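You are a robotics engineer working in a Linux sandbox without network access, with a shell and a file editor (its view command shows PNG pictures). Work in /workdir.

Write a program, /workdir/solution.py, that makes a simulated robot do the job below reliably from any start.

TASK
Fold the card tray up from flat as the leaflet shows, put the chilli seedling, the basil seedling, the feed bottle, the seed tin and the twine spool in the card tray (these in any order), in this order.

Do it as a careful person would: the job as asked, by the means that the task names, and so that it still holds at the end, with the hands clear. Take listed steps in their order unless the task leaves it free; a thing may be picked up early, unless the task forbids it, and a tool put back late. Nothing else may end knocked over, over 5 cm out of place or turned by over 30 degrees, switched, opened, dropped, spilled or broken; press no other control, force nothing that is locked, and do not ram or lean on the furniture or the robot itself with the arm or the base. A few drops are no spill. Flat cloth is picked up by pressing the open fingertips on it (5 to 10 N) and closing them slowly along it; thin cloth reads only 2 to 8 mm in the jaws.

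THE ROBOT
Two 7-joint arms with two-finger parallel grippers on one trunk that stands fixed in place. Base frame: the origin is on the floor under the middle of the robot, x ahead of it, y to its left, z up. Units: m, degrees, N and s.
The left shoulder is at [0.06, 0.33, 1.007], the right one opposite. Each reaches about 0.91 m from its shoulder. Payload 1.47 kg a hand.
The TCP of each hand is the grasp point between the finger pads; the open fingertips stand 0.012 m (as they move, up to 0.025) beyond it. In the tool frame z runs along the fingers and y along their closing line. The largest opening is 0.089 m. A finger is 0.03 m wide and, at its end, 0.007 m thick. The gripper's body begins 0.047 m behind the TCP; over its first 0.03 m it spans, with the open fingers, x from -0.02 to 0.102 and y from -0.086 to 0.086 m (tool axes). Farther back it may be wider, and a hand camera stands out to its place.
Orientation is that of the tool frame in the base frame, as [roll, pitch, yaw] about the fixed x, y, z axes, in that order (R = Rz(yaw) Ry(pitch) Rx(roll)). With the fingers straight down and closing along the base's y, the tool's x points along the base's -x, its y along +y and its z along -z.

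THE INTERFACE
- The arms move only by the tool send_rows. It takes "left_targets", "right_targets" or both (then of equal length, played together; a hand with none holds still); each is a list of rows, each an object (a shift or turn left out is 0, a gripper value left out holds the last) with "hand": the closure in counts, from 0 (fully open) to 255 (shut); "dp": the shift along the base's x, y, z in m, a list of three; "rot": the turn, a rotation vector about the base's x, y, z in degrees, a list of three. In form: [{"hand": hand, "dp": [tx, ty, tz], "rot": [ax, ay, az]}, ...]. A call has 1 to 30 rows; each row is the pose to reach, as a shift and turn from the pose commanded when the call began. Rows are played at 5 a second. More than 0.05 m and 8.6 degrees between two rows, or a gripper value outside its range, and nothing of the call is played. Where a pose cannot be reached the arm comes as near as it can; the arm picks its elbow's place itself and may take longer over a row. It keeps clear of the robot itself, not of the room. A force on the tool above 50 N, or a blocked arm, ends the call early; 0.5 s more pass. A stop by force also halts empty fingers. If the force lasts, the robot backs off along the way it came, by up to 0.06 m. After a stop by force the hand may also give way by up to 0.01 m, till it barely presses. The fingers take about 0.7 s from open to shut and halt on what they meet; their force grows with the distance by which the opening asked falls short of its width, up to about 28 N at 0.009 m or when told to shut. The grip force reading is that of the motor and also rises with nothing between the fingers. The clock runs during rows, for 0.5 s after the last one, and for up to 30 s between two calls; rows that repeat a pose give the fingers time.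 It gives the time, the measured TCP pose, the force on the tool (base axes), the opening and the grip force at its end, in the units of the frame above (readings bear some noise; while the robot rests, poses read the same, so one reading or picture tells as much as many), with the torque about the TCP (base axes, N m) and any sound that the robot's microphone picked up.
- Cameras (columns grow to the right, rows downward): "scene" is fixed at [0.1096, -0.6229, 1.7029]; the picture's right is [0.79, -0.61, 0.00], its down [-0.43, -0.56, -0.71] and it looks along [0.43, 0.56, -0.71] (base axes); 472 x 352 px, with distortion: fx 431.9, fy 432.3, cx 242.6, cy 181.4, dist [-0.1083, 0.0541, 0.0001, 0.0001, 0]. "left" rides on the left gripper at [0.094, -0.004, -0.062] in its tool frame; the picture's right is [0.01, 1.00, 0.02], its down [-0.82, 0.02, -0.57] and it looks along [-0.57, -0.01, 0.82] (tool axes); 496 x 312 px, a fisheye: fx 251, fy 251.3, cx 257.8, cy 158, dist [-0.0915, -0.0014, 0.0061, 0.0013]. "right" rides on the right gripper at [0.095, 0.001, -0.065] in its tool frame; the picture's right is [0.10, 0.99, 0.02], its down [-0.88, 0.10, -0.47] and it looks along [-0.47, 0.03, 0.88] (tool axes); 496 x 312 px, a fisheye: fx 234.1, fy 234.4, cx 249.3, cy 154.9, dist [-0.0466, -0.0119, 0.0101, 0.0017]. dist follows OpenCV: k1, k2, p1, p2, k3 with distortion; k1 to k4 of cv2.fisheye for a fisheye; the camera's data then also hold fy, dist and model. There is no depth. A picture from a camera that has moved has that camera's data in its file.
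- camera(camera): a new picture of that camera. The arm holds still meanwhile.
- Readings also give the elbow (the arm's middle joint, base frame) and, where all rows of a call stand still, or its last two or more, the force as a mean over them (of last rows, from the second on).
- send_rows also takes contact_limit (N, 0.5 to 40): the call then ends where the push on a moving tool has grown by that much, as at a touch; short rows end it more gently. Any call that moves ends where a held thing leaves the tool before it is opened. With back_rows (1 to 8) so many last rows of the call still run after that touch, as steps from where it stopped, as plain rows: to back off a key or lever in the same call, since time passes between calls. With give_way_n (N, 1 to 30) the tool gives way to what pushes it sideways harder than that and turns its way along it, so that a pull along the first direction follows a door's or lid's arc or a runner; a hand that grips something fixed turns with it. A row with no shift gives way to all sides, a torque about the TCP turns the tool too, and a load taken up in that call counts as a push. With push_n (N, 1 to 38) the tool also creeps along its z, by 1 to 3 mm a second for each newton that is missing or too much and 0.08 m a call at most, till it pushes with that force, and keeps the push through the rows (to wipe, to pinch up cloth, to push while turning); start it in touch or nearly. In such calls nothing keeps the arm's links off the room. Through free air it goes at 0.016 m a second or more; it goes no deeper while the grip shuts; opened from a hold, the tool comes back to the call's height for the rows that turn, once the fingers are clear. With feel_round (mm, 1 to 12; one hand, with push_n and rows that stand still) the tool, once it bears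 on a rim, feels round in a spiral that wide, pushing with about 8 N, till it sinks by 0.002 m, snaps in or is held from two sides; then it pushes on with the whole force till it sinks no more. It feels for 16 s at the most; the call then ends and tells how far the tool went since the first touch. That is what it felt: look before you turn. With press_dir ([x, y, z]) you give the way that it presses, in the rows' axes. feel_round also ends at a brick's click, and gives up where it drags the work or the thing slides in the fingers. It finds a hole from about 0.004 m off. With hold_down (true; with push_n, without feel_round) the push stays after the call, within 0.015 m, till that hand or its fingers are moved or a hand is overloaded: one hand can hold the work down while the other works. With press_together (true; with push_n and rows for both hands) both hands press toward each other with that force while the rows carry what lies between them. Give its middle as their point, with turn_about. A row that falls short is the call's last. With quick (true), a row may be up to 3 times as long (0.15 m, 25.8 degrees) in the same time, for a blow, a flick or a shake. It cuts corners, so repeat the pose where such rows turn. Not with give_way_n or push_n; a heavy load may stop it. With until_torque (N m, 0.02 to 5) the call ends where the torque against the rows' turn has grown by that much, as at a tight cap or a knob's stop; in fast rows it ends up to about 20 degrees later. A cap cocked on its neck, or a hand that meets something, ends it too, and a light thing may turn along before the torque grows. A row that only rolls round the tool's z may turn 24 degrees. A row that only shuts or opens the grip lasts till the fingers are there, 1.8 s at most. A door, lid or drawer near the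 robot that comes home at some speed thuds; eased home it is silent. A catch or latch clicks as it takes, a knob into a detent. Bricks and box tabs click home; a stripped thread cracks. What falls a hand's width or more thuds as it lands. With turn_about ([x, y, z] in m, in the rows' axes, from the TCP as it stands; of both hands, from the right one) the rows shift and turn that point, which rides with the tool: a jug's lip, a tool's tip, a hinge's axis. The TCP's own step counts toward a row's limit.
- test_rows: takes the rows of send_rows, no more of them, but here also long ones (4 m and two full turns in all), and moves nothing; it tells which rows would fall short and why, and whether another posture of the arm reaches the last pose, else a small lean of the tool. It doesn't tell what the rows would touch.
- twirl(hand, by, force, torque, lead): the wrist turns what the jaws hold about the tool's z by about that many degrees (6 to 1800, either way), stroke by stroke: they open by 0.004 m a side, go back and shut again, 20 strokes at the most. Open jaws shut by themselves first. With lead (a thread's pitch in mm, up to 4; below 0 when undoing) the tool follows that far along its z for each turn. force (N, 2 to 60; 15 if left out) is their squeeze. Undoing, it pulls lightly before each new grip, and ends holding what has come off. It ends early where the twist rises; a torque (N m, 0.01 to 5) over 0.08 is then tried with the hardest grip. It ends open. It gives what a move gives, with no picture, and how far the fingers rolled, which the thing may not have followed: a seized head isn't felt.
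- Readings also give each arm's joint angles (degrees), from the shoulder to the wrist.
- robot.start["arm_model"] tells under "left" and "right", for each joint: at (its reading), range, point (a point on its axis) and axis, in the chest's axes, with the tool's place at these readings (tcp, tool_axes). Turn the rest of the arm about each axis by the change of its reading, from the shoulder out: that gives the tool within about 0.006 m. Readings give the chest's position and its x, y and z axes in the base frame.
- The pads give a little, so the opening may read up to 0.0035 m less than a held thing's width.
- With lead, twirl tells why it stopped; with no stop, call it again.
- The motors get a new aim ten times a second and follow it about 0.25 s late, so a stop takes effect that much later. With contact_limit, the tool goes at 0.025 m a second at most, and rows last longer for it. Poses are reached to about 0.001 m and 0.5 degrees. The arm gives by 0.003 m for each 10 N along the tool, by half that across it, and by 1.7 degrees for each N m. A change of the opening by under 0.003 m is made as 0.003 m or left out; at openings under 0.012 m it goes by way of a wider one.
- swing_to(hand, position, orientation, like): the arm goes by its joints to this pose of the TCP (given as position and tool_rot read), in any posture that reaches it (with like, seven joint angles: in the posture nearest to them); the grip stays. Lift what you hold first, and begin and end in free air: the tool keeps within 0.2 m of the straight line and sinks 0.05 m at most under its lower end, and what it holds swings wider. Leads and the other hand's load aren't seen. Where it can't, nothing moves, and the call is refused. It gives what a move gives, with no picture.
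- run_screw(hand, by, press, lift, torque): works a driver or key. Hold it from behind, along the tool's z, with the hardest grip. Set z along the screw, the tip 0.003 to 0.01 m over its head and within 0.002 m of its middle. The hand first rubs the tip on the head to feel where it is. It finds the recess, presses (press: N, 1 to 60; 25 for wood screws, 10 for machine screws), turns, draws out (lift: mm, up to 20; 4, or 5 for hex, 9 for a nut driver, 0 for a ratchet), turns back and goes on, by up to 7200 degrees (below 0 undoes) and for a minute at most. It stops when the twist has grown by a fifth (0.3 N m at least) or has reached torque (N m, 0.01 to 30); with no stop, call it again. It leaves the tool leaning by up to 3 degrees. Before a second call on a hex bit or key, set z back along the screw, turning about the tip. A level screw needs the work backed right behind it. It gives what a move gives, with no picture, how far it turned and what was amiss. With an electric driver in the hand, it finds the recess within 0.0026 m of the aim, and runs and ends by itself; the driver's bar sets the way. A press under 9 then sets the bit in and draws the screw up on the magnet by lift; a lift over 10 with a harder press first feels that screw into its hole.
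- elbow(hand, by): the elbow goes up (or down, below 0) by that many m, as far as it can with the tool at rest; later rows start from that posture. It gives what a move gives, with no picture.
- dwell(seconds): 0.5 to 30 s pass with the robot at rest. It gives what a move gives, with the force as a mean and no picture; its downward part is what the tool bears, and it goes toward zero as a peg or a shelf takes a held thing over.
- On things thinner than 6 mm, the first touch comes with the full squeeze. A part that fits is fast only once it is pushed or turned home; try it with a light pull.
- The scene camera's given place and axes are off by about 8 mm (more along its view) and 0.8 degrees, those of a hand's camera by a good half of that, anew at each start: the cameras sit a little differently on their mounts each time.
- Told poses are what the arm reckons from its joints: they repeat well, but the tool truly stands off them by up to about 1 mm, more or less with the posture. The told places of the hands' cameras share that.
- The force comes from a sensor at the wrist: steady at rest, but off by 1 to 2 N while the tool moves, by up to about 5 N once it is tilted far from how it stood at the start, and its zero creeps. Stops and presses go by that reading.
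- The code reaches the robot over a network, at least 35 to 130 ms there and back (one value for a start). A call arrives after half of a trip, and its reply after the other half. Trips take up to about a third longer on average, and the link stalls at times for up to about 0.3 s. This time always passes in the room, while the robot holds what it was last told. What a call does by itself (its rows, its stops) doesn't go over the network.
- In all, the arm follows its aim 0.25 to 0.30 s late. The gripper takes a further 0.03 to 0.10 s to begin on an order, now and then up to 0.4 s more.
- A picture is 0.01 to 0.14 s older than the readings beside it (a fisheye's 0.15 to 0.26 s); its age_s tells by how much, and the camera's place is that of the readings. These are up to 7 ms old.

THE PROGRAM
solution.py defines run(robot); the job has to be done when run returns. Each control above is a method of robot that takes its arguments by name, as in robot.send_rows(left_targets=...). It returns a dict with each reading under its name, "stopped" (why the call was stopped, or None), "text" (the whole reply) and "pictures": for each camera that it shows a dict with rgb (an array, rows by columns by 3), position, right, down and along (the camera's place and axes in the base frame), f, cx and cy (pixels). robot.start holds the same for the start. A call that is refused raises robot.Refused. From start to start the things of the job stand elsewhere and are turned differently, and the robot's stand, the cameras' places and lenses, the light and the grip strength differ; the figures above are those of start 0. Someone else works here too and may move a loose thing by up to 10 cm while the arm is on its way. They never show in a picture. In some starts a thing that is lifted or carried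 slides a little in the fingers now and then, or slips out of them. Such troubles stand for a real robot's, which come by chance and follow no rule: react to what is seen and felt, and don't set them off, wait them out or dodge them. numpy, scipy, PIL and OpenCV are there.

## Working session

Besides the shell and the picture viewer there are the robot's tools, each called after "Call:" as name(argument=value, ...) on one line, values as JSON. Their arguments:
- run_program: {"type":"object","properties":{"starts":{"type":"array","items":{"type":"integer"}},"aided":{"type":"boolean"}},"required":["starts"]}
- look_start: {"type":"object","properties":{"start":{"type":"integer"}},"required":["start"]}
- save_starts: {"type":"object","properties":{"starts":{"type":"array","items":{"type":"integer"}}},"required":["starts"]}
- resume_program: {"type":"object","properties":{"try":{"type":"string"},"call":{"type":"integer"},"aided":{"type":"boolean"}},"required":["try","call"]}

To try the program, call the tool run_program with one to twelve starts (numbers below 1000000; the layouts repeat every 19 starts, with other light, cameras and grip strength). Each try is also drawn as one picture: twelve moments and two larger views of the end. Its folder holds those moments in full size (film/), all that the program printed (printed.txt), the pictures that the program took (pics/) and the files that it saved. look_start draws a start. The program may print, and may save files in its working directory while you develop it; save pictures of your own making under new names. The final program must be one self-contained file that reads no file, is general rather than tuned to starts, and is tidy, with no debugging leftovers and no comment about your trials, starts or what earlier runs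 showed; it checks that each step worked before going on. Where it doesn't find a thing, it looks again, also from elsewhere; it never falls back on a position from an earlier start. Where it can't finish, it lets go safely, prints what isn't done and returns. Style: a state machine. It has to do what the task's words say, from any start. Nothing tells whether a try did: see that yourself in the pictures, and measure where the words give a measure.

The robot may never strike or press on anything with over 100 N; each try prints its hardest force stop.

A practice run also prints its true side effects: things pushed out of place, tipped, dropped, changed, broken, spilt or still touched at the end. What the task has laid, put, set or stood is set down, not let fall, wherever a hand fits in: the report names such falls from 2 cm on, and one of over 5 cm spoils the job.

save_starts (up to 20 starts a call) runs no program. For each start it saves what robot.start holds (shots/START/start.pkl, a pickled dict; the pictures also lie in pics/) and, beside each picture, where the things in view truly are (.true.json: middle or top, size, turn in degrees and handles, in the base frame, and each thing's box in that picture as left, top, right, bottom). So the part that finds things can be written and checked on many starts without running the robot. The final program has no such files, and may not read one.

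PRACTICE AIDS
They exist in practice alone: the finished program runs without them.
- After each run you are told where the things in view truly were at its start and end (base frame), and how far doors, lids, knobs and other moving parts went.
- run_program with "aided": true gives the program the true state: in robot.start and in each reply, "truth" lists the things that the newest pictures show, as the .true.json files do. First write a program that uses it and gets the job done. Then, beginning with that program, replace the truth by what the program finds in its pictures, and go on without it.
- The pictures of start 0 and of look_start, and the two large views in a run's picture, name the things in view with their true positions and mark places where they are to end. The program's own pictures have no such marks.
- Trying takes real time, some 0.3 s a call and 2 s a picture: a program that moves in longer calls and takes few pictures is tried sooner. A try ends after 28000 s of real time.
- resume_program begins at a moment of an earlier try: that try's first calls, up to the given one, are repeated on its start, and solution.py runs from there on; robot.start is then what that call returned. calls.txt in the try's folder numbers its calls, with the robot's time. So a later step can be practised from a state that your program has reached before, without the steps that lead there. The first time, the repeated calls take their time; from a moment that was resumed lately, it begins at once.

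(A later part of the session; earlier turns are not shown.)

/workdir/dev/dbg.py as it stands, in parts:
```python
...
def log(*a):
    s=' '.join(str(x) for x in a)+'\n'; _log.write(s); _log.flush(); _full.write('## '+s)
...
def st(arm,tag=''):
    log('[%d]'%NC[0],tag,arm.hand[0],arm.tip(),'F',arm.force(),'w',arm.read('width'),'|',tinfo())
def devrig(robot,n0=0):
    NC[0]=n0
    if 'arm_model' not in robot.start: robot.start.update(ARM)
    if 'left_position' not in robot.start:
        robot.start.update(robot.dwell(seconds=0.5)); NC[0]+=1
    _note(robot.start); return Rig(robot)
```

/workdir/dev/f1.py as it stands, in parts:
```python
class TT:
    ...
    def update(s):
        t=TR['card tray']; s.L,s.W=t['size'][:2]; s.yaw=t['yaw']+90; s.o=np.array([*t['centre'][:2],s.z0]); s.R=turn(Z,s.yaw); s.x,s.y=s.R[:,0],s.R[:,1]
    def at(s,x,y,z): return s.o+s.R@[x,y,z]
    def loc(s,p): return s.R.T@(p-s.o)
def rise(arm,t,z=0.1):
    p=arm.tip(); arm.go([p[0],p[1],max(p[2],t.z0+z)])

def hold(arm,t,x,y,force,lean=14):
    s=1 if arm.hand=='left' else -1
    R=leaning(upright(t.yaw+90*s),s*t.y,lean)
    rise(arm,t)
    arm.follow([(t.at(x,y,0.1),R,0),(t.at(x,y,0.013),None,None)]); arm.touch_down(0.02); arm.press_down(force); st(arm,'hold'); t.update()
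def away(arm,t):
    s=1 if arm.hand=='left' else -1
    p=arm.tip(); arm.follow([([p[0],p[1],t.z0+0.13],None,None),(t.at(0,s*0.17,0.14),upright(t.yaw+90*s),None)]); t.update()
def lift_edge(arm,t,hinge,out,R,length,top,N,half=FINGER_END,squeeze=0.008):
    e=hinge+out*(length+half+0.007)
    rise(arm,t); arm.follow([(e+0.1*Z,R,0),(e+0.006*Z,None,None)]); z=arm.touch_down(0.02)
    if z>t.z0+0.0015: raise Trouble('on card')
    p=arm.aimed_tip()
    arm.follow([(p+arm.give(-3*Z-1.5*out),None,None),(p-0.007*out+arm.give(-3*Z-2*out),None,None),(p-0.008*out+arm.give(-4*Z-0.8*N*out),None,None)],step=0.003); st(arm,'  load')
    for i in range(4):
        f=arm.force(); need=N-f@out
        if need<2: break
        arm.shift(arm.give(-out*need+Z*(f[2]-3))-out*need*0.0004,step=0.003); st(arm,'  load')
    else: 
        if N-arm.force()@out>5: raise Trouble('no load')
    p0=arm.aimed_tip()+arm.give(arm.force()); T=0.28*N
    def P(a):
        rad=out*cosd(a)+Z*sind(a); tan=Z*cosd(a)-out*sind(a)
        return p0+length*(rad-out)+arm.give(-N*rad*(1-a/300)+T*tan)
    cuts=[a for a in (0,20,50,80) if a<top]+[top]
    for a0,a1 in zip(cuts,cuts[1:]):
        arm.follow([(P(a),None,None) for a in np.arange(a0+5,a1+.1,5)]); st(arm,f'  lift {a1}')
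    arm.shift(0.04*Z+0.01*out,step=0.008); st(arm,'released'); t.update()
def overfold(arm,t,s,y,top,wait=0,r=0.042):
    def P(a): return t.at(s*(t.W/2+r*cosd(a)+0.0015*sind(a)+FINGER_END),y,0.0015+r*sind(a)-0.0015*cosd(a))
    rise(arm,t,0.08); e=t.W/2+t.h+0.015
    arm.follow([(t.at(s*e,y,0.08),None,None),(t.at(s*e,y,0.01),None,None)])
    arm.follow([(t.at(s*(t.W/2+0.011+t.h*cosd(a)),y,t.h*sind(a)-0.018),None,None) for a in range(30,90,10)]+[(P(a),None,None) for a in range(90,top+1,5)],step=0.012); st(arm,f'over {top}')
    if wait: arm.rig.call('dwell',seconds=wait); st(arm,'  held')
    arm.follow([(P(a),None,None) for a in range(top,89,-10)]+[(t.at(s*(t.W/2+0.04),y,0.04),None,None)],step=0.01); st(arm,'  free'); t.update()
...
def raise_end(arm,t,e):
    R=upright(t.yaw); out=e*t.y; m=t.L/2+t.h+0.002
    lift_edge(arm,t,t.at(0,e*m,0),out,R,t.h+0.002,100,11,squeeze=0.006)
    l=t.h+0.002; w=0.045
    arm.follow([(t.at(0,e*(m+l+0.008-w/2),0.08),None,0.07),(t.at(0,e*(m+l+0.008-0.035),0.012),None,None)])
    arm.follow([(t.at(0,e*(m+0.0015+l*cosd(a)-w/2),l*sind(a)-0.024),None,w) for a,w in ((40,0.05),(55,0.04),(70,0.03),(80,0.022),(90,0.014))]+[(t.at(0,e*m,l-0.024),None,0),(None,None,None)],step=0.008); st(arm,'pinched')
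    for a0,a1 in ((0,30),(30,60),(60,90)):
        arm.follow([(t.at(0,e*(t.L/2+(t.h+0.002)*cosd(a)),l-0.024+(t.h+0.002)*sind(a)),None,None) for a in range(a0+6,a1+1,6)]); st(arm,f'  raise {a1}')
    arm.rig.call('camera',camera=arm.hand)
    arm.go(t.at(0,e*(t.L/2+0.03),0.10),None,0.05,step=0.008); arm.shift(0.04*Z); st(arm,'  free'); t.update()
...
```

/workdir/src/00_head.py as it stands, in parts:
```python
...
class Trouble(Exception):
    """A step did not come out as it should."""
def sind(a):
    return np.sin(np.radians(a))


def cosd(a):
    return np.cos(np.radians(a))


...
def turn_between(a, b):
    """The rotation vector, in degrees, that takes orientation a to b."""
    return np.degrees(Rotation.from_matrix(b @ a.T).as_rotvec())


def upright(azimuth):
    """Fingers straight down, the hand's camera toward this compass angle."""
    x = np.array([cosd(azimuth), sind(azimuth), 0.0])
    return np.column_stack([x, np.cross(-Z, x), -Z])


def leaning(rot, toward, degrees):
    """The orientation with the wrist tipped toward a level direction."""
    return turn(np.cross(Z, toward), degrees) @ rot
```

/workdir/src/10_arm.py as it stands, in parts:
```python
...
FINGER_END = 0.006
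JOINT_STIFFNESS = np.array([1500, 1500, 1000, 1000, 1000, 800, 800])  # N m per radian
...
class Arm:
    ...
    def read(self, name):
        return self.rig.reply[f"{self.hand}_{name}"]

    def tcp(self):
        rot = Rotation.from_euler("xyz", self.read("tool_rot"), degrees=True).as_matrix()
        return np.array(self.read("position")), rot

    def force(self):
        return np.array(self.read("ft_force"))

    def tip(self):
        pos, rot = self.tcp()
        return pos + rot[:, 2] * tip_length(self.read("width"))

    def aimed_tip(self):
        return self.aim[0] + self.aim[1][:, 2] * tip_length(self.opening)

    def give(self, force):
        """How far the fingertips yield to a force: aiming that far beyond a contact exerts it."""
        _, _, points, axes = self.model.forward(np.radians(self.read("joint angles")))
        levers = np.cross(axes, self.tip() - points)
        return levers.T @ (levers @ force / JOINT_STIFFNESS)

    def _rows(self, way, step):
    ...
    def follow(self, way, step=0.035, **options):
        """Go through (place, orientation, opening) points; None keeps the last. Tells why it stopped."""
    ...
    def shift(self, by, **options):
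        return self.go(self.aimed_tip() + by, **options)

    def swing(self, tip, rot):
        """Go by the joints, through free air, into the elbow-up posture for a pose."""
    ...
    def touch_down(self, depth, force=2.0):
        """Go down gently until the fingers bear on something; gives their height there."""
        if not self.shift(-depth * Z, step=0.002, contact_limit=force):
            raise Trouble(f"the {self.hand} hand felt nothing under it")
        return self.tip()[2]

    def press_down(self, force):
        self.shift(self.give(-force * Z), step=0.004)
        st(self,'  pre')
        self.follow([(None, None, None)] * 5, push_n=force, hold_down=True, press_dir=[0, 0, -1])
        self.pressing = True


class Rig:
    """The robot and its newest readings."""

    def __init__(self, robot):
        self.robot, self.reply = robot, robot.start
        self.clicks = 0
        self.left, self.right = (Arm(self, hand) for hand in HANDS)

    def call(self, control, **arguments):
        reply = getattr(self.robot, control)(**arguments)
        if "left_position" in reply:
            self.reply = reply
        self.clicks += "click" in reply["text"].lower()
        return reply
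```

View /workdir/start0/pics/000_scene.png

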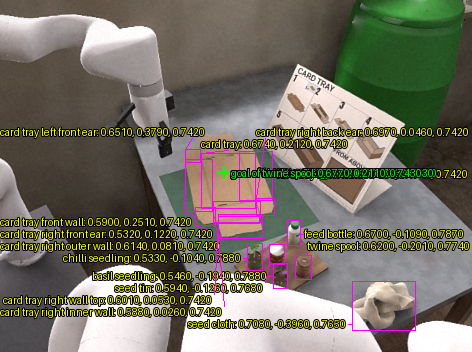

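View /workdir/start0/pics/000_left.png

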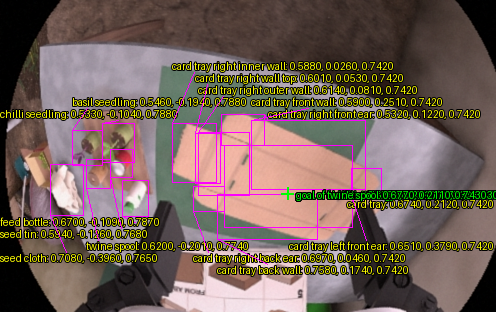

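```bash
cd /workdir && cat dev/e2.py dev/e3.py; for r in 004 005 006 007 008; do echo == $r; ls runs/${r}_start8 | head -20 | tr '\n' ' '; (cat runs/${r}_start8/log.txt 2>/dev/null || cat runs/${r}_start8/printed.txt) | cut -c1-170 | head -32; done
```

```text
def run(robot):
    b=Bot(robot)
    z0=0.7337
    RL=frame(-UP,Y)
    c=np.array(b.T['card tray']['centre']); L,W,_=b.T['card tray']['size']
    b.go('left',c+[-0.14,0.0,0.1],g=255)
    b.go('right',b.cmd['right'][0]+0.02*UP)
    RR=frame([0,0.4,-0.9],-Y)
    b.go('right',c+[0.05,-0.0,0.04],RR)
    b.go('right',c+[0.05,-0.0,0.0],contact_limit=3,step=0.003)
    b.path('right',[(None,None,None)]*8,push_n=32,hold_down=True,press_dir=[0,0,-1]); st(b,'right','hold')
    def trial(name,R,g,t,sink=0.0003):
        c=np.array(b.T['card tray']['centre'])
        edge=c[0]-W/2-0.057
        tip=lambda R:R@np.array(t)
        p=np.array([edge-0.004,c[1]+0.0,z0+0.012])
        b.go('left',p-tip(R)+[0,0,0.05],R,g=g)
        b.go('left',p-tip(R),R)
        rep=b.go('left',p-tip(R)-[0,0,0.03],contact_limit=2,step=0.002); st(b,'left','touch'); print(b.pose('left')[0]+tip(b.pose('left')[1]),edge)
        b.go('left',b.cmd['left'][0]+[0.006,0,-sink]); st(b,'left','dn')
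        rel=lambda:(b.pose('left')[0]+tip(b.pose('left')[1])-[edge,c[1],z0]).round(4)
        for i in range(10):
            b.path('left',[(b.cmd['left'][0]+[0.002,0,0.0005],None,None)]); st(b,'left',rel())
            if b.force('left')[0]<-15: break
        p0=b.cmd['left'][0]; st(b,'right','hold')
        for a in (2,4,6,8,10,12,15,20,25,30,35,40,50,60,70,80,90):
            r=0.048
            b.go('left',p0+[0.048-r*math.cos(math.radians(a)),0,r*math.sin(math.radians(a))],step=0.003); st(b,'left',f'{a} {rel()}')
            if abs(b.force('left')[0])<0.5: return
        b.pic('left')
        for i in range(8):
            b.go('left',b.cmd['left'][0]-0.007*X,step=0.003); st(b,'left',a)
        b.note(robot.dwell(seconds=20)); st(b,'left','dwell')
    trial('outer',RL,255,[0,0.005,0.025])
def run(robot):
    b=Bot(robot)
    z0=0.7337
    RL=frame([0,-0.3,-1],Y)
    c=np.array(b.T['card tray']['centre']); L,W,_=b.T['card tray']['size']
    hx=c[0]-W/2
    tip=RL@np.array([0.015,0.005*np.sign(RL[0,1]),0.025])
    def P(a,r=0.045): return np.array([hx-r*cosd(a)-0.003*sind(a),c[1]+0.07,z0+0.003+r*sind(a)-0.003*cosd(a)])-tip
    b.go('left',b.cmd['left'][0]+[-0.03,0,0.01])
    b.go('left',P(90)+[-0.06,0,0.02],RL)
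    b.go('left',P(90)+[-0.06,0,-0.02])
    for top,hold in ((90,0),(90,0),(90,20),(110,0),(130,0),(130,20),(150,0),(165,0)):
        arc=[(P(a),None,None) for a in range(40,top+1,5)]
        b.path('left',arc,step=0.01); st(b,'left',f'at {top}')
        if hold: b.note(robot.dwell(seconds=hold)); st(b,'left','held')
        b.path('left',arc[::-1]+[(P(90)+[-0.06,0,-0.02],None,None)],step=0.01); st(b,'left',f'   free')
    b.note(robot.dwell(seconds=30)); st(b,'left','later')
    b.pic('left')
== 004
calls.txt film film.png log.txt pics printed.txt solution.py  l [0.4144, 0.2619, 0.7631] F [0.1, -0.2, -0.1] w 0.0888 0.1 |  [0.508, 0.212, 0.735] -90.0 0 
  stopped left stopped in row 10 (left hand): the force on the tool changed by as much as 
touch l [0.4138, 0.2615, 0.7498] F [0.3, -0.3, 0.4] w 0.0888 0.1 |  [0.509, 0.213, 0.735] -90.0 0 
[0.3702 0.2614 0.7347]
up l [0.4137, 0.2615, 0.7499] F [0.3, -0.2, 0.0] w 0.0888 0.0 |  [0.509, 0.213, 0.735] -90.0 0 
  stopped left stopped in row 14 (left hand): the force on the tool changed by as much as 
edge l [0.4247, 0.2615, 0.7517] F [0.2, 0.4, 2.6] w 0.0891 0.2 |  [0.509, 0.213, 0.735] -90.0 0 
[0.3811 0.2614 0.7367] 0.3785
0 l [0.4253, 0.2615, 0.7519] F [-0.6, -1.6, 3.7] w 0.0891 0.4 |  [0.509, 0.213, 0.735] -90.0 0 
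3 l [0.426, 0.2623, 0.7526] F [0.0, -0.1, -0.3] w 0.0888 0.1 |  [0.509, 0.213, 0.735] -90.0 0 
6 l [0.4255, 0.2621, 0.7561] F [0.0, -0.2, -0.1] w 0.0888 0.1 |  [0.509, 0.213, 0.735] -90.0 0 
10 l [0.4271, 0.2616, 0.7597] F [0.1, -0.1, -0.2] w 0.0888 0.1 |  [0.509, 0.213, 0.735] -90.0 0 
15 l [0.4281, 0.2612, 0.7645] F [0.0, -0.1, -0.1] w 0.0888 0.0 |  [0.509, 0.213, 0.735] -90.0 0 
20 l [0.4301, 0.2618, 0.7695] F [0.0, 0.3, -0.5] w 0.0888 0.0 |  [0.509, 0.213, 0.735] -90.0 0 
30 l [0.4339, 0.262, 0.7776] F [0.1, 0.1, -0.1] w 0.0888 0.0 |  [0.509, 0.213, 0.735] -90.0 0 
40 l [0.4396, 0.2623, 0.7853] F [-0.1, -0.1, -0.1] w 0.0888 0.0 |  [0.509, 0.213, 0.735] -90.0 0 
50 l [0.4469, 0.2624, 0.7921] F [0.2, 0.2, -0.2] w 0.0888 0.1 |  [0.509, 0.213, 0.735] -90.0 0 
60 l [0.4545, 0.2621, 0.7971] F [-0.1, 0.1, -0.3] w 0.0888 0.1 |  [0.509, 0.213, 0.735] -90.0 0 
70 l [0.4633, 0.2616, 0.8011] F [0.0, 0.0, -0.3] w 0.0888 0.1 |  [0.509, 0.213, 0.735] -90.0 0 
80 l [0.472, 0.2618, 0.8025] F [0.2, -0.2, -0.1] w 0.0888 0.1 |  [0.509, 0.213, 0.735] -90.0 0 
90 l [0.4817, 0.2618, 0.8035] F [0.1, 0.1, 0.2] w 0.0888 0.2 |  [0.509, 0.213, 0.735] -90.0 0 
90 l [0.4776, 0.2619, 0.8035] F [0.1, -0.1, -0.1] w 0.0888 0.1 |  [0.509, 0.213, 0.735] -90.0 0 
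90 l [0.4736, 0.262, 0.8039] F [0.2, 0.0, -0.4] w 0.0888 0.1 |  [0.509, 0.213, 0.735] -90.0 0 
90 l [0.4697, 0.2621, 0.8034] F [0.1, -0.1, -0.2] w 0.0888 0.0 |  [0.509, 0.213, 0.735] -90.0 0 
90 l [0.4655, 0.2614, 0.8036] F [0.2, 0.2, -0.2] w 0.0888 0.0 |  [0.509, 0.213, 0.735] -90.0 0 
90 l [0.4615, 0.2618, 0.8035] F [0.4, 0.1, -0.1] w 0.0888 0.0 |  [0.509, 0.213, 0.735] -90.0 0 
90 l [0.458, 0.2619, 0.8032] F [0.1, -0.1, 0.3] w 0.0888 0.1 |  [0.509, 0.213, 0.735] -90.0 0 
90 l [0.4535, 0.2621, 0.8032] F [0.3, -0.1, 0.1] w 0.0888 0.0 |  [0.509, 0.213, 0.735] -90.0 0 
90 l [0.4496, 0.2614, 0.8036] F [0.1, -0.1, -0.1] w 0.0888 0.1 |  [0.509, 0.213, 0.735] -90.0 0 
90 l [0.4457, 0.2616, 0.8039] F [0.1, -0.1, 0.1] w 0.0888 0.0 |  [0.509, 0.213, 0.735] -90.0 0 
90 l [0.4412, 0.262, 0.8035] F [0.2, -0.2, 0.1] w 0.0888 0.0 |  [0.509, 0.213, 0.735] -90.0 0 
dwell l [0.4415, 0.262, 0.8036] F [0.1, 0.0, -0.2] w 0.0888 0.1 |  [0.509, 0.213, 0.735] -90.0 0 
== 005
calls.txt film film.png log.txt printed.txt solution.py == pad
  stopped left stopped in row 8 (left hand): the force on the tool changed by as much as w
touch l [0.4139, 0.2719, 0.7485] F [0.0, 0.1, 0.2] w 0.0888 0.3 |  [0.508, 0.212, 0.735] -90.0 0 
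[0.3699 0.2719 0.7346] 0.3785
dn l [0.4184, 0.272, 0.7483] F [0.0, -0.8, 1.8] w 0.0888 0.4 |  [0.508, 0.212, 0.735] -90.0 0 
[-0.0041  0.272   0.0008] l [0.4184, 0.272, 0.7482] F [-1.3, 0.3, 3.1] w 0.0888 0.0 |  [0.508, 0.212, 0.735] -90.0 0 
[-0.0033  0.2717  0.0007] l [0.4192, 0.2717, 0.748] F [-1.9, 0.1, 3.3] w 0.0888 1.1 |  [0.508, 0.212, 0.735] -90.0 0 
[-0.0024  0.2718  0.0006] l [0.4201, 0.2718, 0.7479] F [-2.0, 0.2, 3.5] w 0.0888 0.4 |  [0.508, 0.212, 0.735] -90.0 0 
[-0.0015  0.2717  0.0009] l [0.421, 0.2717, 0.7482] F [-2.2, 0.4, 3.4] w 0.0888 0.6 |  [0.508, 0.212, 0.735] -90.0 0 
[-0.      0.2718  0.0007] l [0.4225, 0.2719, 0.748] F [-2.0, 0.6, 3.1] w 0.0888 0.0 |  [0.508, 0.212, 0.735] -90.0 0 
[0.0015 0.2719 0.0008] l [0.424, 0.2719, 0.7481] F [-1.6, 0.4, 3.1] w 0.0888 0.1 |  [0.509, 0.212, 0.735] -90.0 0 
[0.0015 0.2719 0.0008] l [0.4241, 0.2719, 0.748] F [-3.6, 0.9, 4.3] w 0.0888 0.8 |  [0.509, 0.212, 0.735] -90.0 0 
[0.0015 0.272  0.0008] l [0.4241, 0.272, 0.748] F [-3.9, 0.8, 4.4] w 0.0888 0.4 |  [0.509, 0.212, 0.735] -90.0 0 
[0.0029 0.2723 0.0008] l [0.4254, 0.2723, 0.7481] F [-3.4, -0.1, 2.3] w 0.0888 0.4 |  [0.509, 0.213, 0.735] -90.0 0 
[0.0031 0.2724 0.0008] l [0.4257, 0.2724, 0.748] F [-4.5, 0.7, 3.0] w 0.0888 0.3 |  [0.51, 0.213, 0.735] -90.0 0 
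2 l [0.4266, 0.2729, 0.7481] F [-3.4, 1.0, 0.8] w 0.0888 0.5 |  [0.51, 0.213, 0.735] -90.0 0 
4 l [0.4267, 0.2723, 0.7505] F [-2.6, 0.9, -0.6] w 0.0888 0.7 | fw=2 [0.511, 0.213, 0.735] -90.0 0 
6 l [0.4296, 0.2722, 0.7537] F [0.1, 0.0, 0.0] w 0.0888 0.1 | fw=1 [0.511, 0.213, 0.735] -91.0 0 
10 l [0.4294, 0.2718, 0.7577] F [0.2, 0.1, 0.0] w 0.0888 0.0 | fw=1 [0.511, 0.213, 0.735] -91.0 0 
15 l [0.4304, 0.2716, 0.7623] F [0.2, 0.2, -0.2] w 0.0888 0.1 | fw=1 [0.511, 0.213, 0.735] -91.0 0 
back l [0.4108, 0.2721, 0.7623] F [0.1, -0.4, -0.1] w 0.0888 0.0 | fw=1 [0.511, 0.213, 0.735] -91.0 0 
== outer
  stopped left stopped in row 8 (left hand): the force on the tool changed by as much as w
touch l [0.3662, 0.273, 0.7586] F [0.3, -0.1, 0.2] w 0.0 21.4 | fw=1 [0.511, 0.213, 0.735] -91.0 0 
[0.3733 0.273  0.7336] 0.3815
dn l [0.3711, 0.2733, 0.7584] F [-0.8, -0.3, 2.5] w 0.0 21.4 | fw=1 [0.511, 0.213, 0.735] -91.0 0 
[-0.0033  0.2733 -0.0003] l [0.3712, 0.2733, 0.7584] F [-2.0, 0.0, 3.7] w 0.0 21.2 | fw=1 [0.511, 0.213, 0.735] -91.0 0 
[-0.002   0.273  -0.0005] l [0.3725, 0.273, 0.7582] F [-2.2, 0.1, 4.0] w 0.0 21.6 | fw=1 [0.511, 0.213, 0.735] -91.0 0 
[-0.0013  0.2729 -0.0005] l [0.3732, 0.2729, 0.7582] F [-2.6, 0.3, 4.5] w 0.0 21.6 | fw=1 [0.511, 0.213, 0.735] -91.0 0 
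[-0.0005  0.2729 -0.0003] l [0.374, 0.2729, 0.7584] F [-2.9, 0.0, 4.4] w 0.0 21.5 | fw=1 [0.511, 0.213, 0.735] -91.0 0 
[ 0.0003  0.2729 -0.0003] l [0.3748, 0.2729, 0.7584] F [-2.9, 0.7, 4.9] w 0.0 21.1 | fw=1 [0.511, 0.213, 0.735] -91.0 0 
[ 0.0019  0.2732 -0.0002] l [0.3764, 0.2732, 0.7585] F [-2.1, 0.3, 3.9] w 0.0 21.5 | fw=1 [0.511, 0.213, 0.735] -91.0 0 
== 006
calls.txt film film.png log.txt pics printed.txt solution.py   stopped right stopped in row 6 (right hand): the force on the tool changed by as much as 
hold r F [-1.4, -1.8, 8.4] w 0.0 |  [0.507, 0.208, 0.735] -90.0 0 
  stopped left stopped in row 8 (left hand): the force on the tool changed by as much as w
touch l F [0.0, 0.6, 1.2] w 0.0 |  [0.507, 0.208, 0.735] -90.0 0 
[0.3721 0.2068 0.7336] 0.3765
dn l F [-2.2, -0.2, 2.7] w 0.0 |  [0.508, 0.208, 0.735] -90.0 0 
[0.0029 0.0002 0.    ] l F [-0.7, -0.1, 0.0] w 0.0 |  [0.509, 0.208, 0.735] -90.0 0 
[ 0.0033 -0.     -0.0004] l F [-2.0, 0.4, 2.7] w 0.0 |  [0.51, 0.208, 0.735] -90.0 0 
[ 0.0048  0.     -0.0004] l F [-0.6, -0.2, 0.1] w 0.0 |  [0.511, 0.208, 0.735] -90.0 0 
[ 0.0056 -0.0002 -0.0002] l F [-0.6, 0.0, 0.1] w 0.0 |  [0.512, 0.208, 0.735] -90.0 0 
[ 0.0061 -0.0003 -0.0004] l F [-2.2, 0.3, 3.1] w 0.0 |  [0.512, 0.208, 0.735] -90.0 0 
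[ 0.008   0.0001 -0.0004] l F [-1.8, -0.5, 2.4] w 0.0 |  [0.514, 0.208, 0.735] -90.0 0 
[ 0.0089  0.     -0.0001] l F [-1.1, 0.1, 0.1] w 0.0 |  [0.515, 0.208, 0.735] -90.0 0 
[ 0.0099 -0.0003 -0.0006] l F [-2.2, 0.2, 2.7] w 0.0 |  [0.516, 0.208, 0.735] -90.0 0 
[ 0.0107 -0.0005 -0.0003] l F [-0.6, 0.2, 0.3] w 0.0 |  [0.517, 0.208, 0.735] -90.0 0 
[ 0.0115 -0.0004 -0.0001] l F [-0.8, -0.2, 0.2] w 0.0 |  [0.518, 0.208, 0.735] -90.0 0 
(2, array([ 0.0117, -0.0005,  0.0007])) l F [0.0, 0.0, 0.0] w 0.0 |  [0.518, 0.208, 0.735] -90.0 0 
(4, array([ 0.0125, -0.0004,  0.0031])) l F [-0.2, -0.1, -0.1] w 0.0 |  [0.518, 0.208, 0.735] -90.0 0 
(6, array([0.0128, 0.0008, 0.0048])) l F [0.1, 0.3, -0.2] w 0.0 |  [0.518, 0.208, 0.735] -90.0 0 
(8, array([0.0135, 0.0006, 0.0073])) l F [-0.1, 0.0, -0.2] w 0.0 |  [0.518, 0.208, 0.735] -90.0 0 
(10, array([0.0136, 0.0004, 0.0081])) l F [-0.2, -0.1, -0.1] w 0.0 |  [0.518, 0.208, 0.735] -90.0 0 
(15, array([0.0159, 0.0002, 0.0131])) l F [-0.3, -0.2, -0.1] w 0.0 |  [0.518, 0.208, 0.735] -90.0 0 
(20, array([0.0171, 0.    , 0.0179])) l F [-0.1, 0.3, -0.3] w 0.0 |  [0.518, 0.208, 0.735] -90.0 0 
(25, array([ 0.0191, -0.0001,  0.0213])) l F [-0.3, 0.0, 0.0] w 0.0 |  [0.518, 0.208, 0.735] -90.0 0 
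(30, array([ 0.0213, -0.0003,  0.0259])) l F [0.2, -0.1, -0.4] w 0.0 |  [0.518, 0.208, 0.735] -90.0 0 
(40, array([ 0.0277, -0.0002,  0.0321])) l F [0.0, 0.3, 0.0] w 0.0 |  [0.518, 0.208, 0.735] -90.0 0 
(50, array([0.0349, 0.0005, 0.0379])) l F [-0.1, 0.1, 0.3] w 0.0 |  [0.518, 0.208, 0.735] -90.0 0 
(60, array([0.0421, 0.0002, 0.0418])) l F [-0.3, -0.1, -0.4] w 0.0 |  [0.518, 0.208, 0.735] -90.0 0 
(70, array([0.051 , 0.0001, 0.0445])) l F [0.1, 0.4, -0.3] w 0.0 |  [0.518, 0.208, 0.735] -90.0 0 
(80, array([ 0.0588, -0.0002,  0.0457])) l F [-0.2, 0.2, 0.0] w 0.0 |  [0.518, 0.208, 0.735] -90.0 0 
(90, array([0.0667, 0.    , 0.0446])) l F [0.1, -0.1, 0.0] w 0.0 |  [0.518, 0.208, 0.735] -90.0 0 
90 l F [-0.1, 0.0, -0.1] w 0.0 |  [0.518, 0.208, 0.735] -90.0 0 
== 007
calls.txt film film.png log.txt pics printed.txt solution.py   stopped right stopped in row 6 (right hand): the force on the tool changed by as much as 
hold r F [-6.5, -6.9, 25.4] w 0.0 |  [0.509, 0.21, 0.735] -90.0 0 
  stopped left stopped in row 9 (left hand): the force on the tool changed by as much as w
touch l F [0.2, 0.1, 0.1] w 0.0 |  [0.509, 0.21, 0.735] -90.0 0 
[0.3721 0.2068 0.7335] 0.3765
dn l F [-1.1, -0.5, 1.7] w 0.0 |  [0.509, 0.21, 0.735] -90.0 0 
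[ 0.0014  0.0001 -0.0002] l F [-1.6, 0.4, 3.1] w 0.0 |  [0.509, 0.21, 0.735] -90.0 0 
[ 0.0027 -0.0002 -0.0004] l F [-1.6, 0.1, 2.9] w 0.0 |  [0.509, 0.21, 0.735] -90.0 0 
[ 0.0031 -0.0002 -0.0004] l F [-3.9, -1.0, 3.6] w 0.0 |  [0.509, 0.21, 0.735] -90.0 0 
[ 0.003   0.     -0.0004] l F [-5.9, 1.0, 5.3] w 0.0 |  [0.509, 0.21, 0.735] -90.0 0 
[ 0.0042  0.0001 -0.0002] l F [-6.3, -0.3, 5.8] w 0.0 |  [0.51, 0.21, 0.735] -90.0 0 
[ 0.0043  0.0001 -0.0002] l F [-6.0, -0.3, 5.5] w 0.0 |  [0.51, 0.21, 0.735] -90.0 0 
[ 0.0043  0.     -0.0002] l F [-7.8, 1.1, 6.3] w 0.0 |  [0.51, 0.21, 0.735] -90.0 0 
[ 0.0046  0.0002 -0.0004] l F [-9.2, -0.6, 7.1] w 0.0 |  [0.51, 0.21, 0.735] -90.0 0 
hold r F [-3.6, -4.4, 23.7] w 0.0 |  [0.51, 0.21, 0.735] -90.0 0 
2 [ 0.0048  0.0003 -0.0004] l F [-7.4, 0.9, 2.3] w 0.0 |  [0.511, 0.21, 0.735] -89.0 0 
4 [0.0052 0.0002 0.0005] l F [-6.2, 0.4, -0.6] w 0.0 | fw=1 [0.511, 0.21, 0.735] -90.0 0 
6 [0.0057 0.0006 0.0029] l F [-5.8, 0.0, -1.6] w 0.0 | fw=3 [0.511, 0.211, 0.735] -90.0 0 
8 [0.0059 0.0008 0.004 ] l F [-6.0, -0.1, -1.4] w 0.0 | fw=5 [0.511, 0.211, 0.735] -90.0 0 
10 [0.0068 0.0011 0.0054] l F [-6.3, 0.4, -1.8] w 0.0 | fw=6 [0.512, 0.211, 0.735] -90.0 0 
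15 [ 0.0128 -0.0004  0.0132] l F [0.3, 0.0, -0.3] w 0.0 |  [0.512, 0.211, 0.735] -90.0 0 
20 [ 0.0154 -0.0004  0.0174] l F [-0.1, 0.1, -0.1] w 0.0 |  [0.512, 0.211, 0.735] -90.0 0 
25 [0.0167 0.0003 0.0217] l F [-0.2, 0.1, 0.0] w 0.0 |  [0.512, 0.211, 0.735] -90.0 0 
30 [0.0196 0.0002 0.025 ] l F [-0.3, -0.1, -0.1] w 0.0 |  [0.512, 0.211, 0.735] -90.0 0 
40 [ 0.0259 -0.0004  0.0321] l F [-0.1, -0.1, -0.1] w 0.0 |  [0.512, 0.211, 0.735] -90.0 0 
50 [ 0.0327 -0.0003  0.0377] l F [0.1, 0.0, -0.1] w 0.0 |  [0.512, 0.211, 0.735] -90.0 0 
60 [ 0.0398 -0.0004  0.0416] l F [0.0, 0.2, -0.3] w 0.0 |  [0.512, 0.211, 0.735] -90.0 0 
70 [0.0481 0.0003 0.044 ] l F [0.1, -0.2, -0.1] w 0.0 |  [0.512, 0.211, 0.735] -90.0 0 
80 [0.056  0.0001 0.0454] l F [-0.1, 0.1, 0.1] w 0.0 |  [0.512, 0.211, 0.735] -90.0 0 
90 [0.0643 0.0005 0.0455] l F [0.0, -0.1, 0.0] w 0.0 |  [0.512, 0.211, 0.735] -90.0 0 
90 l F [0.0, 0.1, 0.0] w 0.0 |  [0.512, 0.211, 0.735] -90.0 0 
90 l F [0.0, 0.2, 0.0] w 0.0 |  [0.512, 0.211, 0.735] -90.0 0 
== 008
calls.txt film film.png log.txt pics printed.txt solution.py   stopped right stopped in row 6 (right hand): the force on the tool changed by as much as 
hold r F [-9.3, -9.8, 32.2] w 0.0 |  [0.51, 0.21, 0.735] -90.0 0 
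  stopped left stopped in row 9 (left hand): the force on the tool changed by as much as w
touch l F [0.1, 0.1, 0.0] w 0.0 |  [0.51, 0.211, 0.735] -90.0 0 
[0.3761 0.2092 0.7336] 0.3805
dn l F [-3.0, -0.2, 3.0] w 0.0 |  [0.51, 0.211, 0.735] -90.0 0 
[ 0.0007  0.0002 -0.0004] l F [-5.2, -0.9, 2.2] w 0.0 |  [0.511, 0.211, 0.735] -90.0 0 
[ 0.0011  0.0002 -0.0005] l F [-7.5, 0.6, 4.1] w 0.0 |  [0.511, 0.211, 0.735] -90.0 0 
[ 0.0023  0.0004 -0.0004] l F [-8.0, 0.5, 2.2] w 0.0 |  [0.512, 0.211, 0.735] -90.0 0 
[ 0.0024  0.0006 -0.0006] l F [-10.4, 0.7, 3.8] w 0.0 |  [0.512, 0.211, 0.735] -90.0 0 
[ 0.0055  0.0009 -0.0002] l F [-8.9, -0.8, 1.1] w 0.0 |  [0.515, 0.212, 0.735] -90.0 0 
[ 0.0059  0.001  -0.0002] l F [-11.2, 0.2, 2.3] w 0.0 |  [0.515, 0.212, 0.735] -90.0 0 
[0.0085 0.0011 0.    ] l F [-10.1, 0.5, 0.2] w 0.0 |  [0.518, 0.212, 0.735] -90.0 0 
[ 0.0089  0.0012 -0.0001] l F [-12.1, 0.4, 0.1] w 0.0 |  [0.518, 0.212, 0.735] -90.0 0 
[0.0109 0.0013 0.    ] l F [-12.1, 0.3, 0.8] w 0.0 |  [0.52, 0.212, 0.735] -90.0 0 
[ 0.0114  0.0011 -0.    ] l F [-14.2, 0.3, 0.8] w 0.0 |  [0.52, 0.212, 0.735] -90.0 0 
hold r F [2.1, -2.3, 30.5] w 0.0 |  [0.52, 0.212, 0.735] -90.0 0 
2 [0.0114 0.0011 0.0014] l F [-13.1, 0.1, -0.4] w 0.0 | fw=2 [0.52, 0.212, 0.735] -90.0 0 
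4 [0.0113 0.0013 0.0029] l F [-12.8, -0.1, -0.7] w 0.0 | fw=3 [0.52, 0.212, 0.735] -90.0 0 
6 [0.0118 0.0013 0.0049] l F [-12.9, -0.1, -0.7] w 0.0 | fw=5 [0.52, 0.212, 0.735] -90.0 0 
8 [0.012  0.0014 0.0064] l F [-13.3, 0.2, -0.1] w 0.0 | fw=7 [0.52, 0.212, 0.735] -90.0 0 
10 [0.0123 0.0013 0.0081] l F [-12.8, -0.2, -1.3] w 0.0 | fw=9 [0.52, 0.212, 0.735] -90.0 0 
12 [0.0123 0.0013 0.0097] l F [-12.5, -0.2, -1.6] w 0.0 | fw=10 [0.52, 0.212, 0.735] -90.0 0 
15 [0.0131 0.0014 0.0115] l F [-14.0, 0.2, -1.5] w 0.0 | fw=12 [0.52, 0.212, 0.735] -90.0 0 
20 [0.0141 0.0015 0.0155] l F [-13.8, 0.3, -1.5] w 0.0 | fw=16 [0.521, 0.212, 0.735] -90.0 0 
25 [0.0159 0.0015 0.0194] l F [-14.9, 0.4, -0.1] w 0.0 | fw=21 [0.521, 0.212, 0.735] -90.0 0 
30 [0.0183 0.0016 0.0246] l F [-14.4, 0.5, 1.1] w 0.0 | fw=26 [0.521, 0.212, 0.735] -90.0 0 
35 [0.0203 0.0014 0.0285] l F [-14.5, 0.8, 2.6] w 0.0 | fw=31 [0.521, 0.212, 0.735] -90.0 0 
40 [0.0233 0.0016 0.0322] l F [-15.7, 1.8, 5.3] w 0.0 | fw=36 [0.521, 0.212, 0.735] -90.0 0 
50 [0.0314 0.0015 0.041 ] l F [-13.1, 2.3, 7.7] w 0.0 | fw=48 [0.521, 0.212, 0.735] -90.0 0 
60 [0.0407 0.0017 0.0475] l F [-11.2, 4.5, 10.7] w 0.0 | fw=60 [0.521, 0.212, 0.735] -90.0 0 
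70 [0.0504 0.0019 0.0523] l F [-7.9, 4.4, 10.9] w 0.0 | fw=72 [0.521, 0.212, 0.735] -90.0 0 
```

```bash
cd /workdir && cat > dev/e7.py <<'E'
def trial(l,t,s,N,pad,w=0.05,lean=7):
    out=s*t.x; t.update()
    R=upright(t.yaw+90)
    if pad:
        R=leaning(R,out,lean); off=-out*w/2*cosd(lean)+Z*w/2*sind(lean)
    else: w=0; off=out*FINGER_END
    e=t.at(s*(t.W/2+t.h+0.007),-0.01,0)+off
    rise(l,t,0.03); l.follow([(e+0.03*Z,R,w),(e+0.005*Z,None,None)]); l.touch_down(0.02); st(l,f'N={N} pad={pad} touch {t.loc(l.tip()-off)}')
    p=l.aimed_tip()
    l.follow([(None,None,None)]*2+[(p-out*0.010,None,None)],step=0.002,push_n=3,press_dir=[0,0,-1]); st(l,f' in {t.loc(l.tip()-off)}')
    l.follow([(l.aimed_tip()+l.give(-3*Z-N*out),None,None)]+[(None,None,None)]*5,push_n=N,press_dir=(-out).tolist()); t.update(); st(l,f' load {t.loc(l.tip()-off)}')
    for a0,a1 in ((0,4),(4,8),(8,12),(12,16),(16,22),(22,30),(30,45)):
        p=l.aimed_tip(); D=lambda a:t.h*(out*cosd(a)+Z*sind(a))
        l.follow([(p+D(a)-D(a0),None,None) for a in np.arange(a0+2,a1+.1,2)],push_n=N,press_dir=(-out).tolist()); st(l,f' {a1} {t.loc(l.tip()-off)}')
        if l.force()@out<1.5: return False
    l.shift(0.04*Z,step=0.01); st(l,'rel')
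    return True
def run(robot):
  try:
    g=devrig(robot,8); t=None; l,r=g.left,g.right
    g.call('camera',camera='left'); t=TT(0.056,0.7336)
    for N in (4,6,9):
        if trial(l,t,-1,N,True): break
  except Exception: log(traceback.format_exc())
E
dev/mk dev/f1.py dev/e7.py; head -12 runs/014_start8/calls.txt | cut -c1-150
```

```text
1 5.3 s swing_to
2 11.5 s swing_to
3 11.6 s camera
4 12.5 s send_rows
5 14.9 s send_rows
6 16.8 s send_rows
7 18.6 s send_rows
8 20.3 s send_rows
9 21.9 s send_rows
10 24.2 s send_rows
11 25.8 s send_rows
12 27.9 s send_rows
```

Call:
resume_program(try="014_start8", call=8, aided=true)

```text
start 8: the program ran to its end; ended at 54 s after 25 calls; force stops 0; side effects: order tray is still touched; picture: runs/015_start8/film.png
truly, at the start (base frame, m): card tray middle [0.506, 0.206, 0.735], turned -90.0 degrees; chilli seedling middle [0.479, -0.139, 0.779], turned 141.0 degrees; card tray inside top [0.51, 0.206, 0.737], turned -90.0 degrees; basil seedling middle [0.512, -0.209, 0.779], turned 135.0 degrees; feed bottle middle [0.617, -0.101, 0.781], turned -22.0 degrees; seed tin middle [0.547, -0.115, 0.762], turned 144.0 degrees; twine spool middle [0.586, -0.198, 0.765], turned -144.0 degrees; card tray front wall middle [0.405, 0.205, 0.735], turned to 0.0 degrees (shut 90.0, open 0.0); parts board middle [0.548, -0.161, 0.738], turned -81.0 degrees; card tray left front ear middle [0.405, 0.34, 0.735], turned to 0.0 degrees (shut 90.0, open 0.0); card tray right front ear middle [0.407, 0.071, 0.735], turned to 0.0 degrees (shut 90.0, open 0.0); card tray right inner wall middle [0.507, 0.011, 0.735], turned to 0.0 degrees (shut 90.0, open 0.0); card tray left outer wall middle [0.505, 0.34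, 0.735], turned to 0.0 degrees (shut 90.0, open 0.0); card tray right outer wall middle [0.507, 0.073, 0.735], turned to 0.0 degrees (shut 90.0, open 0.0); card tray right wall top middle [0.507, 0.041, 0.735], turned to 0.0 degrees (shut 90.0, open 0.0); card tray left wall top middle [0.505, 0.371, 0.735], turned to 0.0 degrees (shut 90.0, open 0.0)
truly, at the end (base frame, m): card tray middle [0.507, 0.206, 0.735], turned -90.0 degrees; chilli seedling middle [0.479, -0.139, 0.779], turned 141.0 degrees; card tray inside top [0.511, 0.206, 0.737], turned -90.0 degrees; basil seedling middle [0.512, -0.209, 0.779], turned 135.0 degrees; feed bottle middle [0.617, -0.101, 0.781], turned -22.0 degrees; seed tin middle [0.547, -0.115, 0.762], turned 144.0 degrees; twine spool middle [0.586, -0.198, 0.765], turned -144.0 degrees; card tray front wall middle [0.406, 0.206, 0.735], turned to 0.0 degrees (shut 90.0, open 0.0); card tray right outer wall middle [0.506, 0.072, 0.735], turned to 0.0 degrees (shut 90.0, open 0.0); card tray back wall middle [0.607, 0.206, 0.735], turned to 0.0 degrees (shut 90.0, open 0.0); card tray right back ear middle [0.606, 0.071, 0.735], turned to 0.0 degrees (shut 90.0, open 0.0); card tray right wall top middle [0.506, 0.041, 0.735], turned to -0.0 degrees (shut 90.0, open 0.0); card tray right front ear middle [0.407, 0.072, 0.735], turned to 0.0 degrees (shut 90.0, open 0.0); card tray left front ear middle [0.407, 0.341, 0.735], turned to 0.0 degrees (shut 90.0, open 0.0); card tray right inner wall middle [0.506, 0.01, 0.735], turned to -0.0 degrees (shut 90.0, open 0.0); card tray left outer wall middle [0.507, 0.339, 0.735], turned to 0.0 degrees (shut 90.0, open 0.0)
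truly, parts that move: card tray front wall turns from 90 (shut) to 0 (open) degrees: 0 at the start, 0 to 8.6 on the way, 0 at the end; card tray left front ear turns from 90 (shut) to 0 (open) degrees: 0 at the start, 0 to 0 on the way, 0 at the end; card tray right front ear turns from 90 (shut) to 0 (open) degrees: 0 at the start, 0 to 0 on the way, 0 at the end; card tray right inner wall turns from 90 (shut) to 0 (open) degrees: 0 at the start, 0 to 0 on the way, -0 at the end; card tray left outer wall turns from 90 (shut) to 0 (open) degrees: 0 at the start, 0 to 0 on the way, 0 at the end; card tray right outer wall turns from 90 (shut) to 0 (open) degrees: 0 at the start, 0 to 0 on the way, 0 at the end; card tray right wall top turns from 90 (shut) to 0 (open) degrees: 0 at the start, 0 to 0 on the way, -0 at the end; card tray left wall top turns from 90 (shut) to 0 (open) degrees: 0 at the start, 0 to 0 on the way, 0 at the end
```

```bash
cd /workdir && cut -c1-200 $(dev/L)/log.txt
```

```text
[12] N=4 pad=True touch [-0.1348 -0.0093  0.001 ] l [0.395  0.1957 0.7377] F [ 0.   0.  -0.2] w 0.0495 |  [0.505, 0.205, 0.735] -90.0 t0
[13]  in [-0.1274 -0.0095  0.0004] l [0.4024 0.1955 0.7371] F [-5.  -1.3  2.7] w 0.0508 |  [0.505, 0.205, 0.735] -90.0 t0
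[14]  load [-0.1275 -0.0095  0.0004] l [0.4023 0.1955 0.737 ] F [-4.2 -1.2  2.5] w 0.0505 |  [0.505, 0.205, 0.735] -90.0 t0
[15]  4 [-0.1274 -0.0091  0.0031] l [0.4025 0.1959 0.7397] F [-3.6 -1.  -1.2] w 0.0505 | fw=2 [0.505, 0.205, 0.735] -90.0 t0
[16]  8 [-0.1243 -0.0094  0.009 ] l [0.4055 0.1956 0.7457] F [-0.3 -0.1  0. ] w 0.0495 |  [0.505, 0.205, 0.735] -90.0 t0
[19] N=6 pad=True touch [-0.1361 -0.01    0.0006] l [0.3937 0.195  0.7373] F [ 0.2 -0.1  0. ] w 0.0495 |  [0.505, 0.205, 0.735] -90.0 t0
[20]  in [-0.1273 -0.0102  0.0003] l [0.4025 0.1948 0.7369] F [-4.8 -0.3  4.8] w 0.0508 |  [0.505, 0.205, 0.735] -90.0 t0
[21]  load [-0.1271 -0.0102  0.0002] l [0.4027 0.1948 0.7368] F [-6.  -0.6  3.8] w 0.0508 |  [0.505, 0.205, 0.735] -90.0 t0
[22]  4 [-0.127  -0.0102  0.0018] l [0.4028 0.1948 0.7384] F [-5.7 -1.2 -0.9] w 0.0508 | fw=2 [0.505, 0.205, 0.735] -90.0 t0
[23]  8 [-0.1266 -0.0099  0.0053] l [0.4032 0.1951 0.7419] F [-4.8 -0.9 -1.7] w 0.0505 | fw=6 [0.505, 0.205, 0.735] -90.0 t0
[24]  12 [-0.1208 -0.0099  0.0122] l [0.4091 0.1951 0.7489] F [-0.2  0.6  0.1] w 0.0495 |  [0.505, 0.205, 0.735] -90.0 t0
[27] N=9 pad=True touch [-0.1367 -0.0106  0.0005] l [0.3931 0.1944 0.7372] F [ 0.1  0.2 -0.1] w 0.0495 |  [0.505, 0.205, 0.735] -90.0 t0
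[28]  in [-0.1273 -0.0103  0.0006] l [0.4025 0.1947 0.7372] F [-2.4 -0.1  3.3] w 0.0505 |  [0.506, 0.205, 0.735] -90.0 t0
[29]  load [-0.1273 -0.0103  0.0002] l [0.4035 0.1947 0.7368] F [-9.3 -0.5  4.5] w 0.0515 |  [0.506, 0.205, 0.735] -90.0 t0
[30]  4 [-0.1272 -0.0099  0.0014] l [0.4037 0.1951 0.7381] F [-7.9 -0.5  0. ] w 0.0512 |  [0.506, 0.206, 0.735] -90.0 t0
[31]  8 [-0.1264 -0.0098  0.0051] l [0.4044 0.1952 0.7418] F [-8.9  0.7 -1.3] w 0.0512 | fw=5 [0.506, 0.206, 0.735] -90.0 t0
[32]  12 [-0.126  -0.0095  0.0083] l [0.4048 0.1955 0.745 ] F [-8.3  0.5 -2.1] w 0.0512 | fw=9 [0.506, 0.206, 0.735] -90.0 t0
[33]  16 [-0.1172 -0.0102  0.0172] l [0.4137 0.1948 0.7539] F [ 1.4 -0.2  0.9] w 0.0495 |  [0.507, 0.206, 0.735] -90.0 t0
```

```bash
cd /workdir && python3 - <<'E'
import re
s=open('src/10_arm.py').read()
s=s.replace("""        return levers.T @ (levers @ force / JOINT_STIFFNESS)
""","""        along = self.tcp()[1][:, 2]
        return levers.T @ (levers @ force / JOINT_STIFFNESS) + 0.00015 * (force + along * (along @ force))
""")
i=s.index("    def press_down"); j=s.index("class Rig")
s=s[:i]+'''    def press(self, toward, force, way=(), rest=0, **options):
        """Keep up a push in one direction while following a way and for some rows after it."""
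        return self.follow([*way] + [(None, None, None)] * rest, push_n=force, press_dir=toward.tolist(), **options)

    def hold_down(self, force, brace=np.zeros(3)):
        """Press on what lies under the fingers, and sideways with the brace force, until moved again."""
        for _ in range(4):
            missing = brace - force * Z + self.force()
            if np.linalg.norm(missing) < 2.5:
                break
            self.shift(self.give(missing), step=0.004)
            st(self,'   pre')
        self.press(-Z, force, rest=2, hold_down=True)
        self.pressing = True


'''+s[j:]
open('src/10_arm.py','w').write(s)
s=open('dev/f1.py').read()
s=s.replace("def hold(arm,t,x,y,force,lean=14):","def hold(arm,t,x,y,force,lean=14,brace=np.zeros(3)):").replace("arm.press_down(force)","arm.hold_down(force,brace)")
i=s.index("def lift_edge"); j=s.index("def overfold")
s=s[:i]+'''def lift_edge(arm,t,hinge,out,R,length,top,N,half=FINGER_END,cuts=(0,10,20,30,45,60,80,100)):
    e=hinge+out*(length+half+0.007)
    rise(arm,t); arm.follow([(e+0.1*Z,R,0),(e+0.006*Z,None,None)]); z=arm.touch_down(0.02)
    if z>t.z0+0.0015: raise Trouble('on card')
    arm.press(-Z,4,[(None,None,None)]*2+[(arm.aimed_tip()-out*0.011,None,None)],step=0.002); st(arm,'  in')
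    arm.press(-out,N,[(arm.aimed_tip()+arm.give(arm.force()-5*Z-N*out),None,None)],rest=4,step=0.003); st(arm,f'  load {turn_between(R,arm.tcp()[1])}')
    cuts=[a for a in cuts if a<top]+[top]
    D=lambda a:length*(out*cosd(a)+Z*sind(a))
    for a0,a1 in zip(cuts,cuts[1:]):
        p=arm.aimed_tip()
        way=[(p+D(a)-D(a0),None,None) for a in np.arange(a0+5,a1+.1,5)]
        if a1<=45: arm.press(-out,N if a1<=30 else 0.7*N,way)
        else: arm.follow(way)
        st(arm,f'  lift {a1}')
        if a1<=45 and arm.force()@out<1.5: raise Trouble('slip')
    arm.shift(0.04*Z+0.01*out,step=0.008); st(arm,'released'); t.update()
'''+s[j:]
s=s.replace(",squeeze=0.006","")
open('dev/f1.py','w').write(s)
E
cat > dev/e6.py <<'E'
def run(robot):
  try:
    g=devrig(robot); t=TT(0.056,0.7336); l,r=g.left,g.right
    l.swing(t.at(-0.1,0.1,0.2),upright(90)); r.swing(t.at(0,-0.2,0.2),upright(-90))
    g.call('camera',camera='left')
    for s in (-1,1):
        hold(r,t,-s*0.025,-0.04,35,brace=6*s*t.x)
        lift_edge(l,t,t.at(s*t.W/2,-0.01,0),s*t.x,upright(t.yaw+90),t.h,80,15)
        overfold(l,t,s,0.06,150,6)
        away(l,t)
    g.call('camera',camera='left')
  except Exception: log(traceback.format_exc())
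E
dev/mk dev/f1.py dev/e6.py
```

```text
(no output)
```

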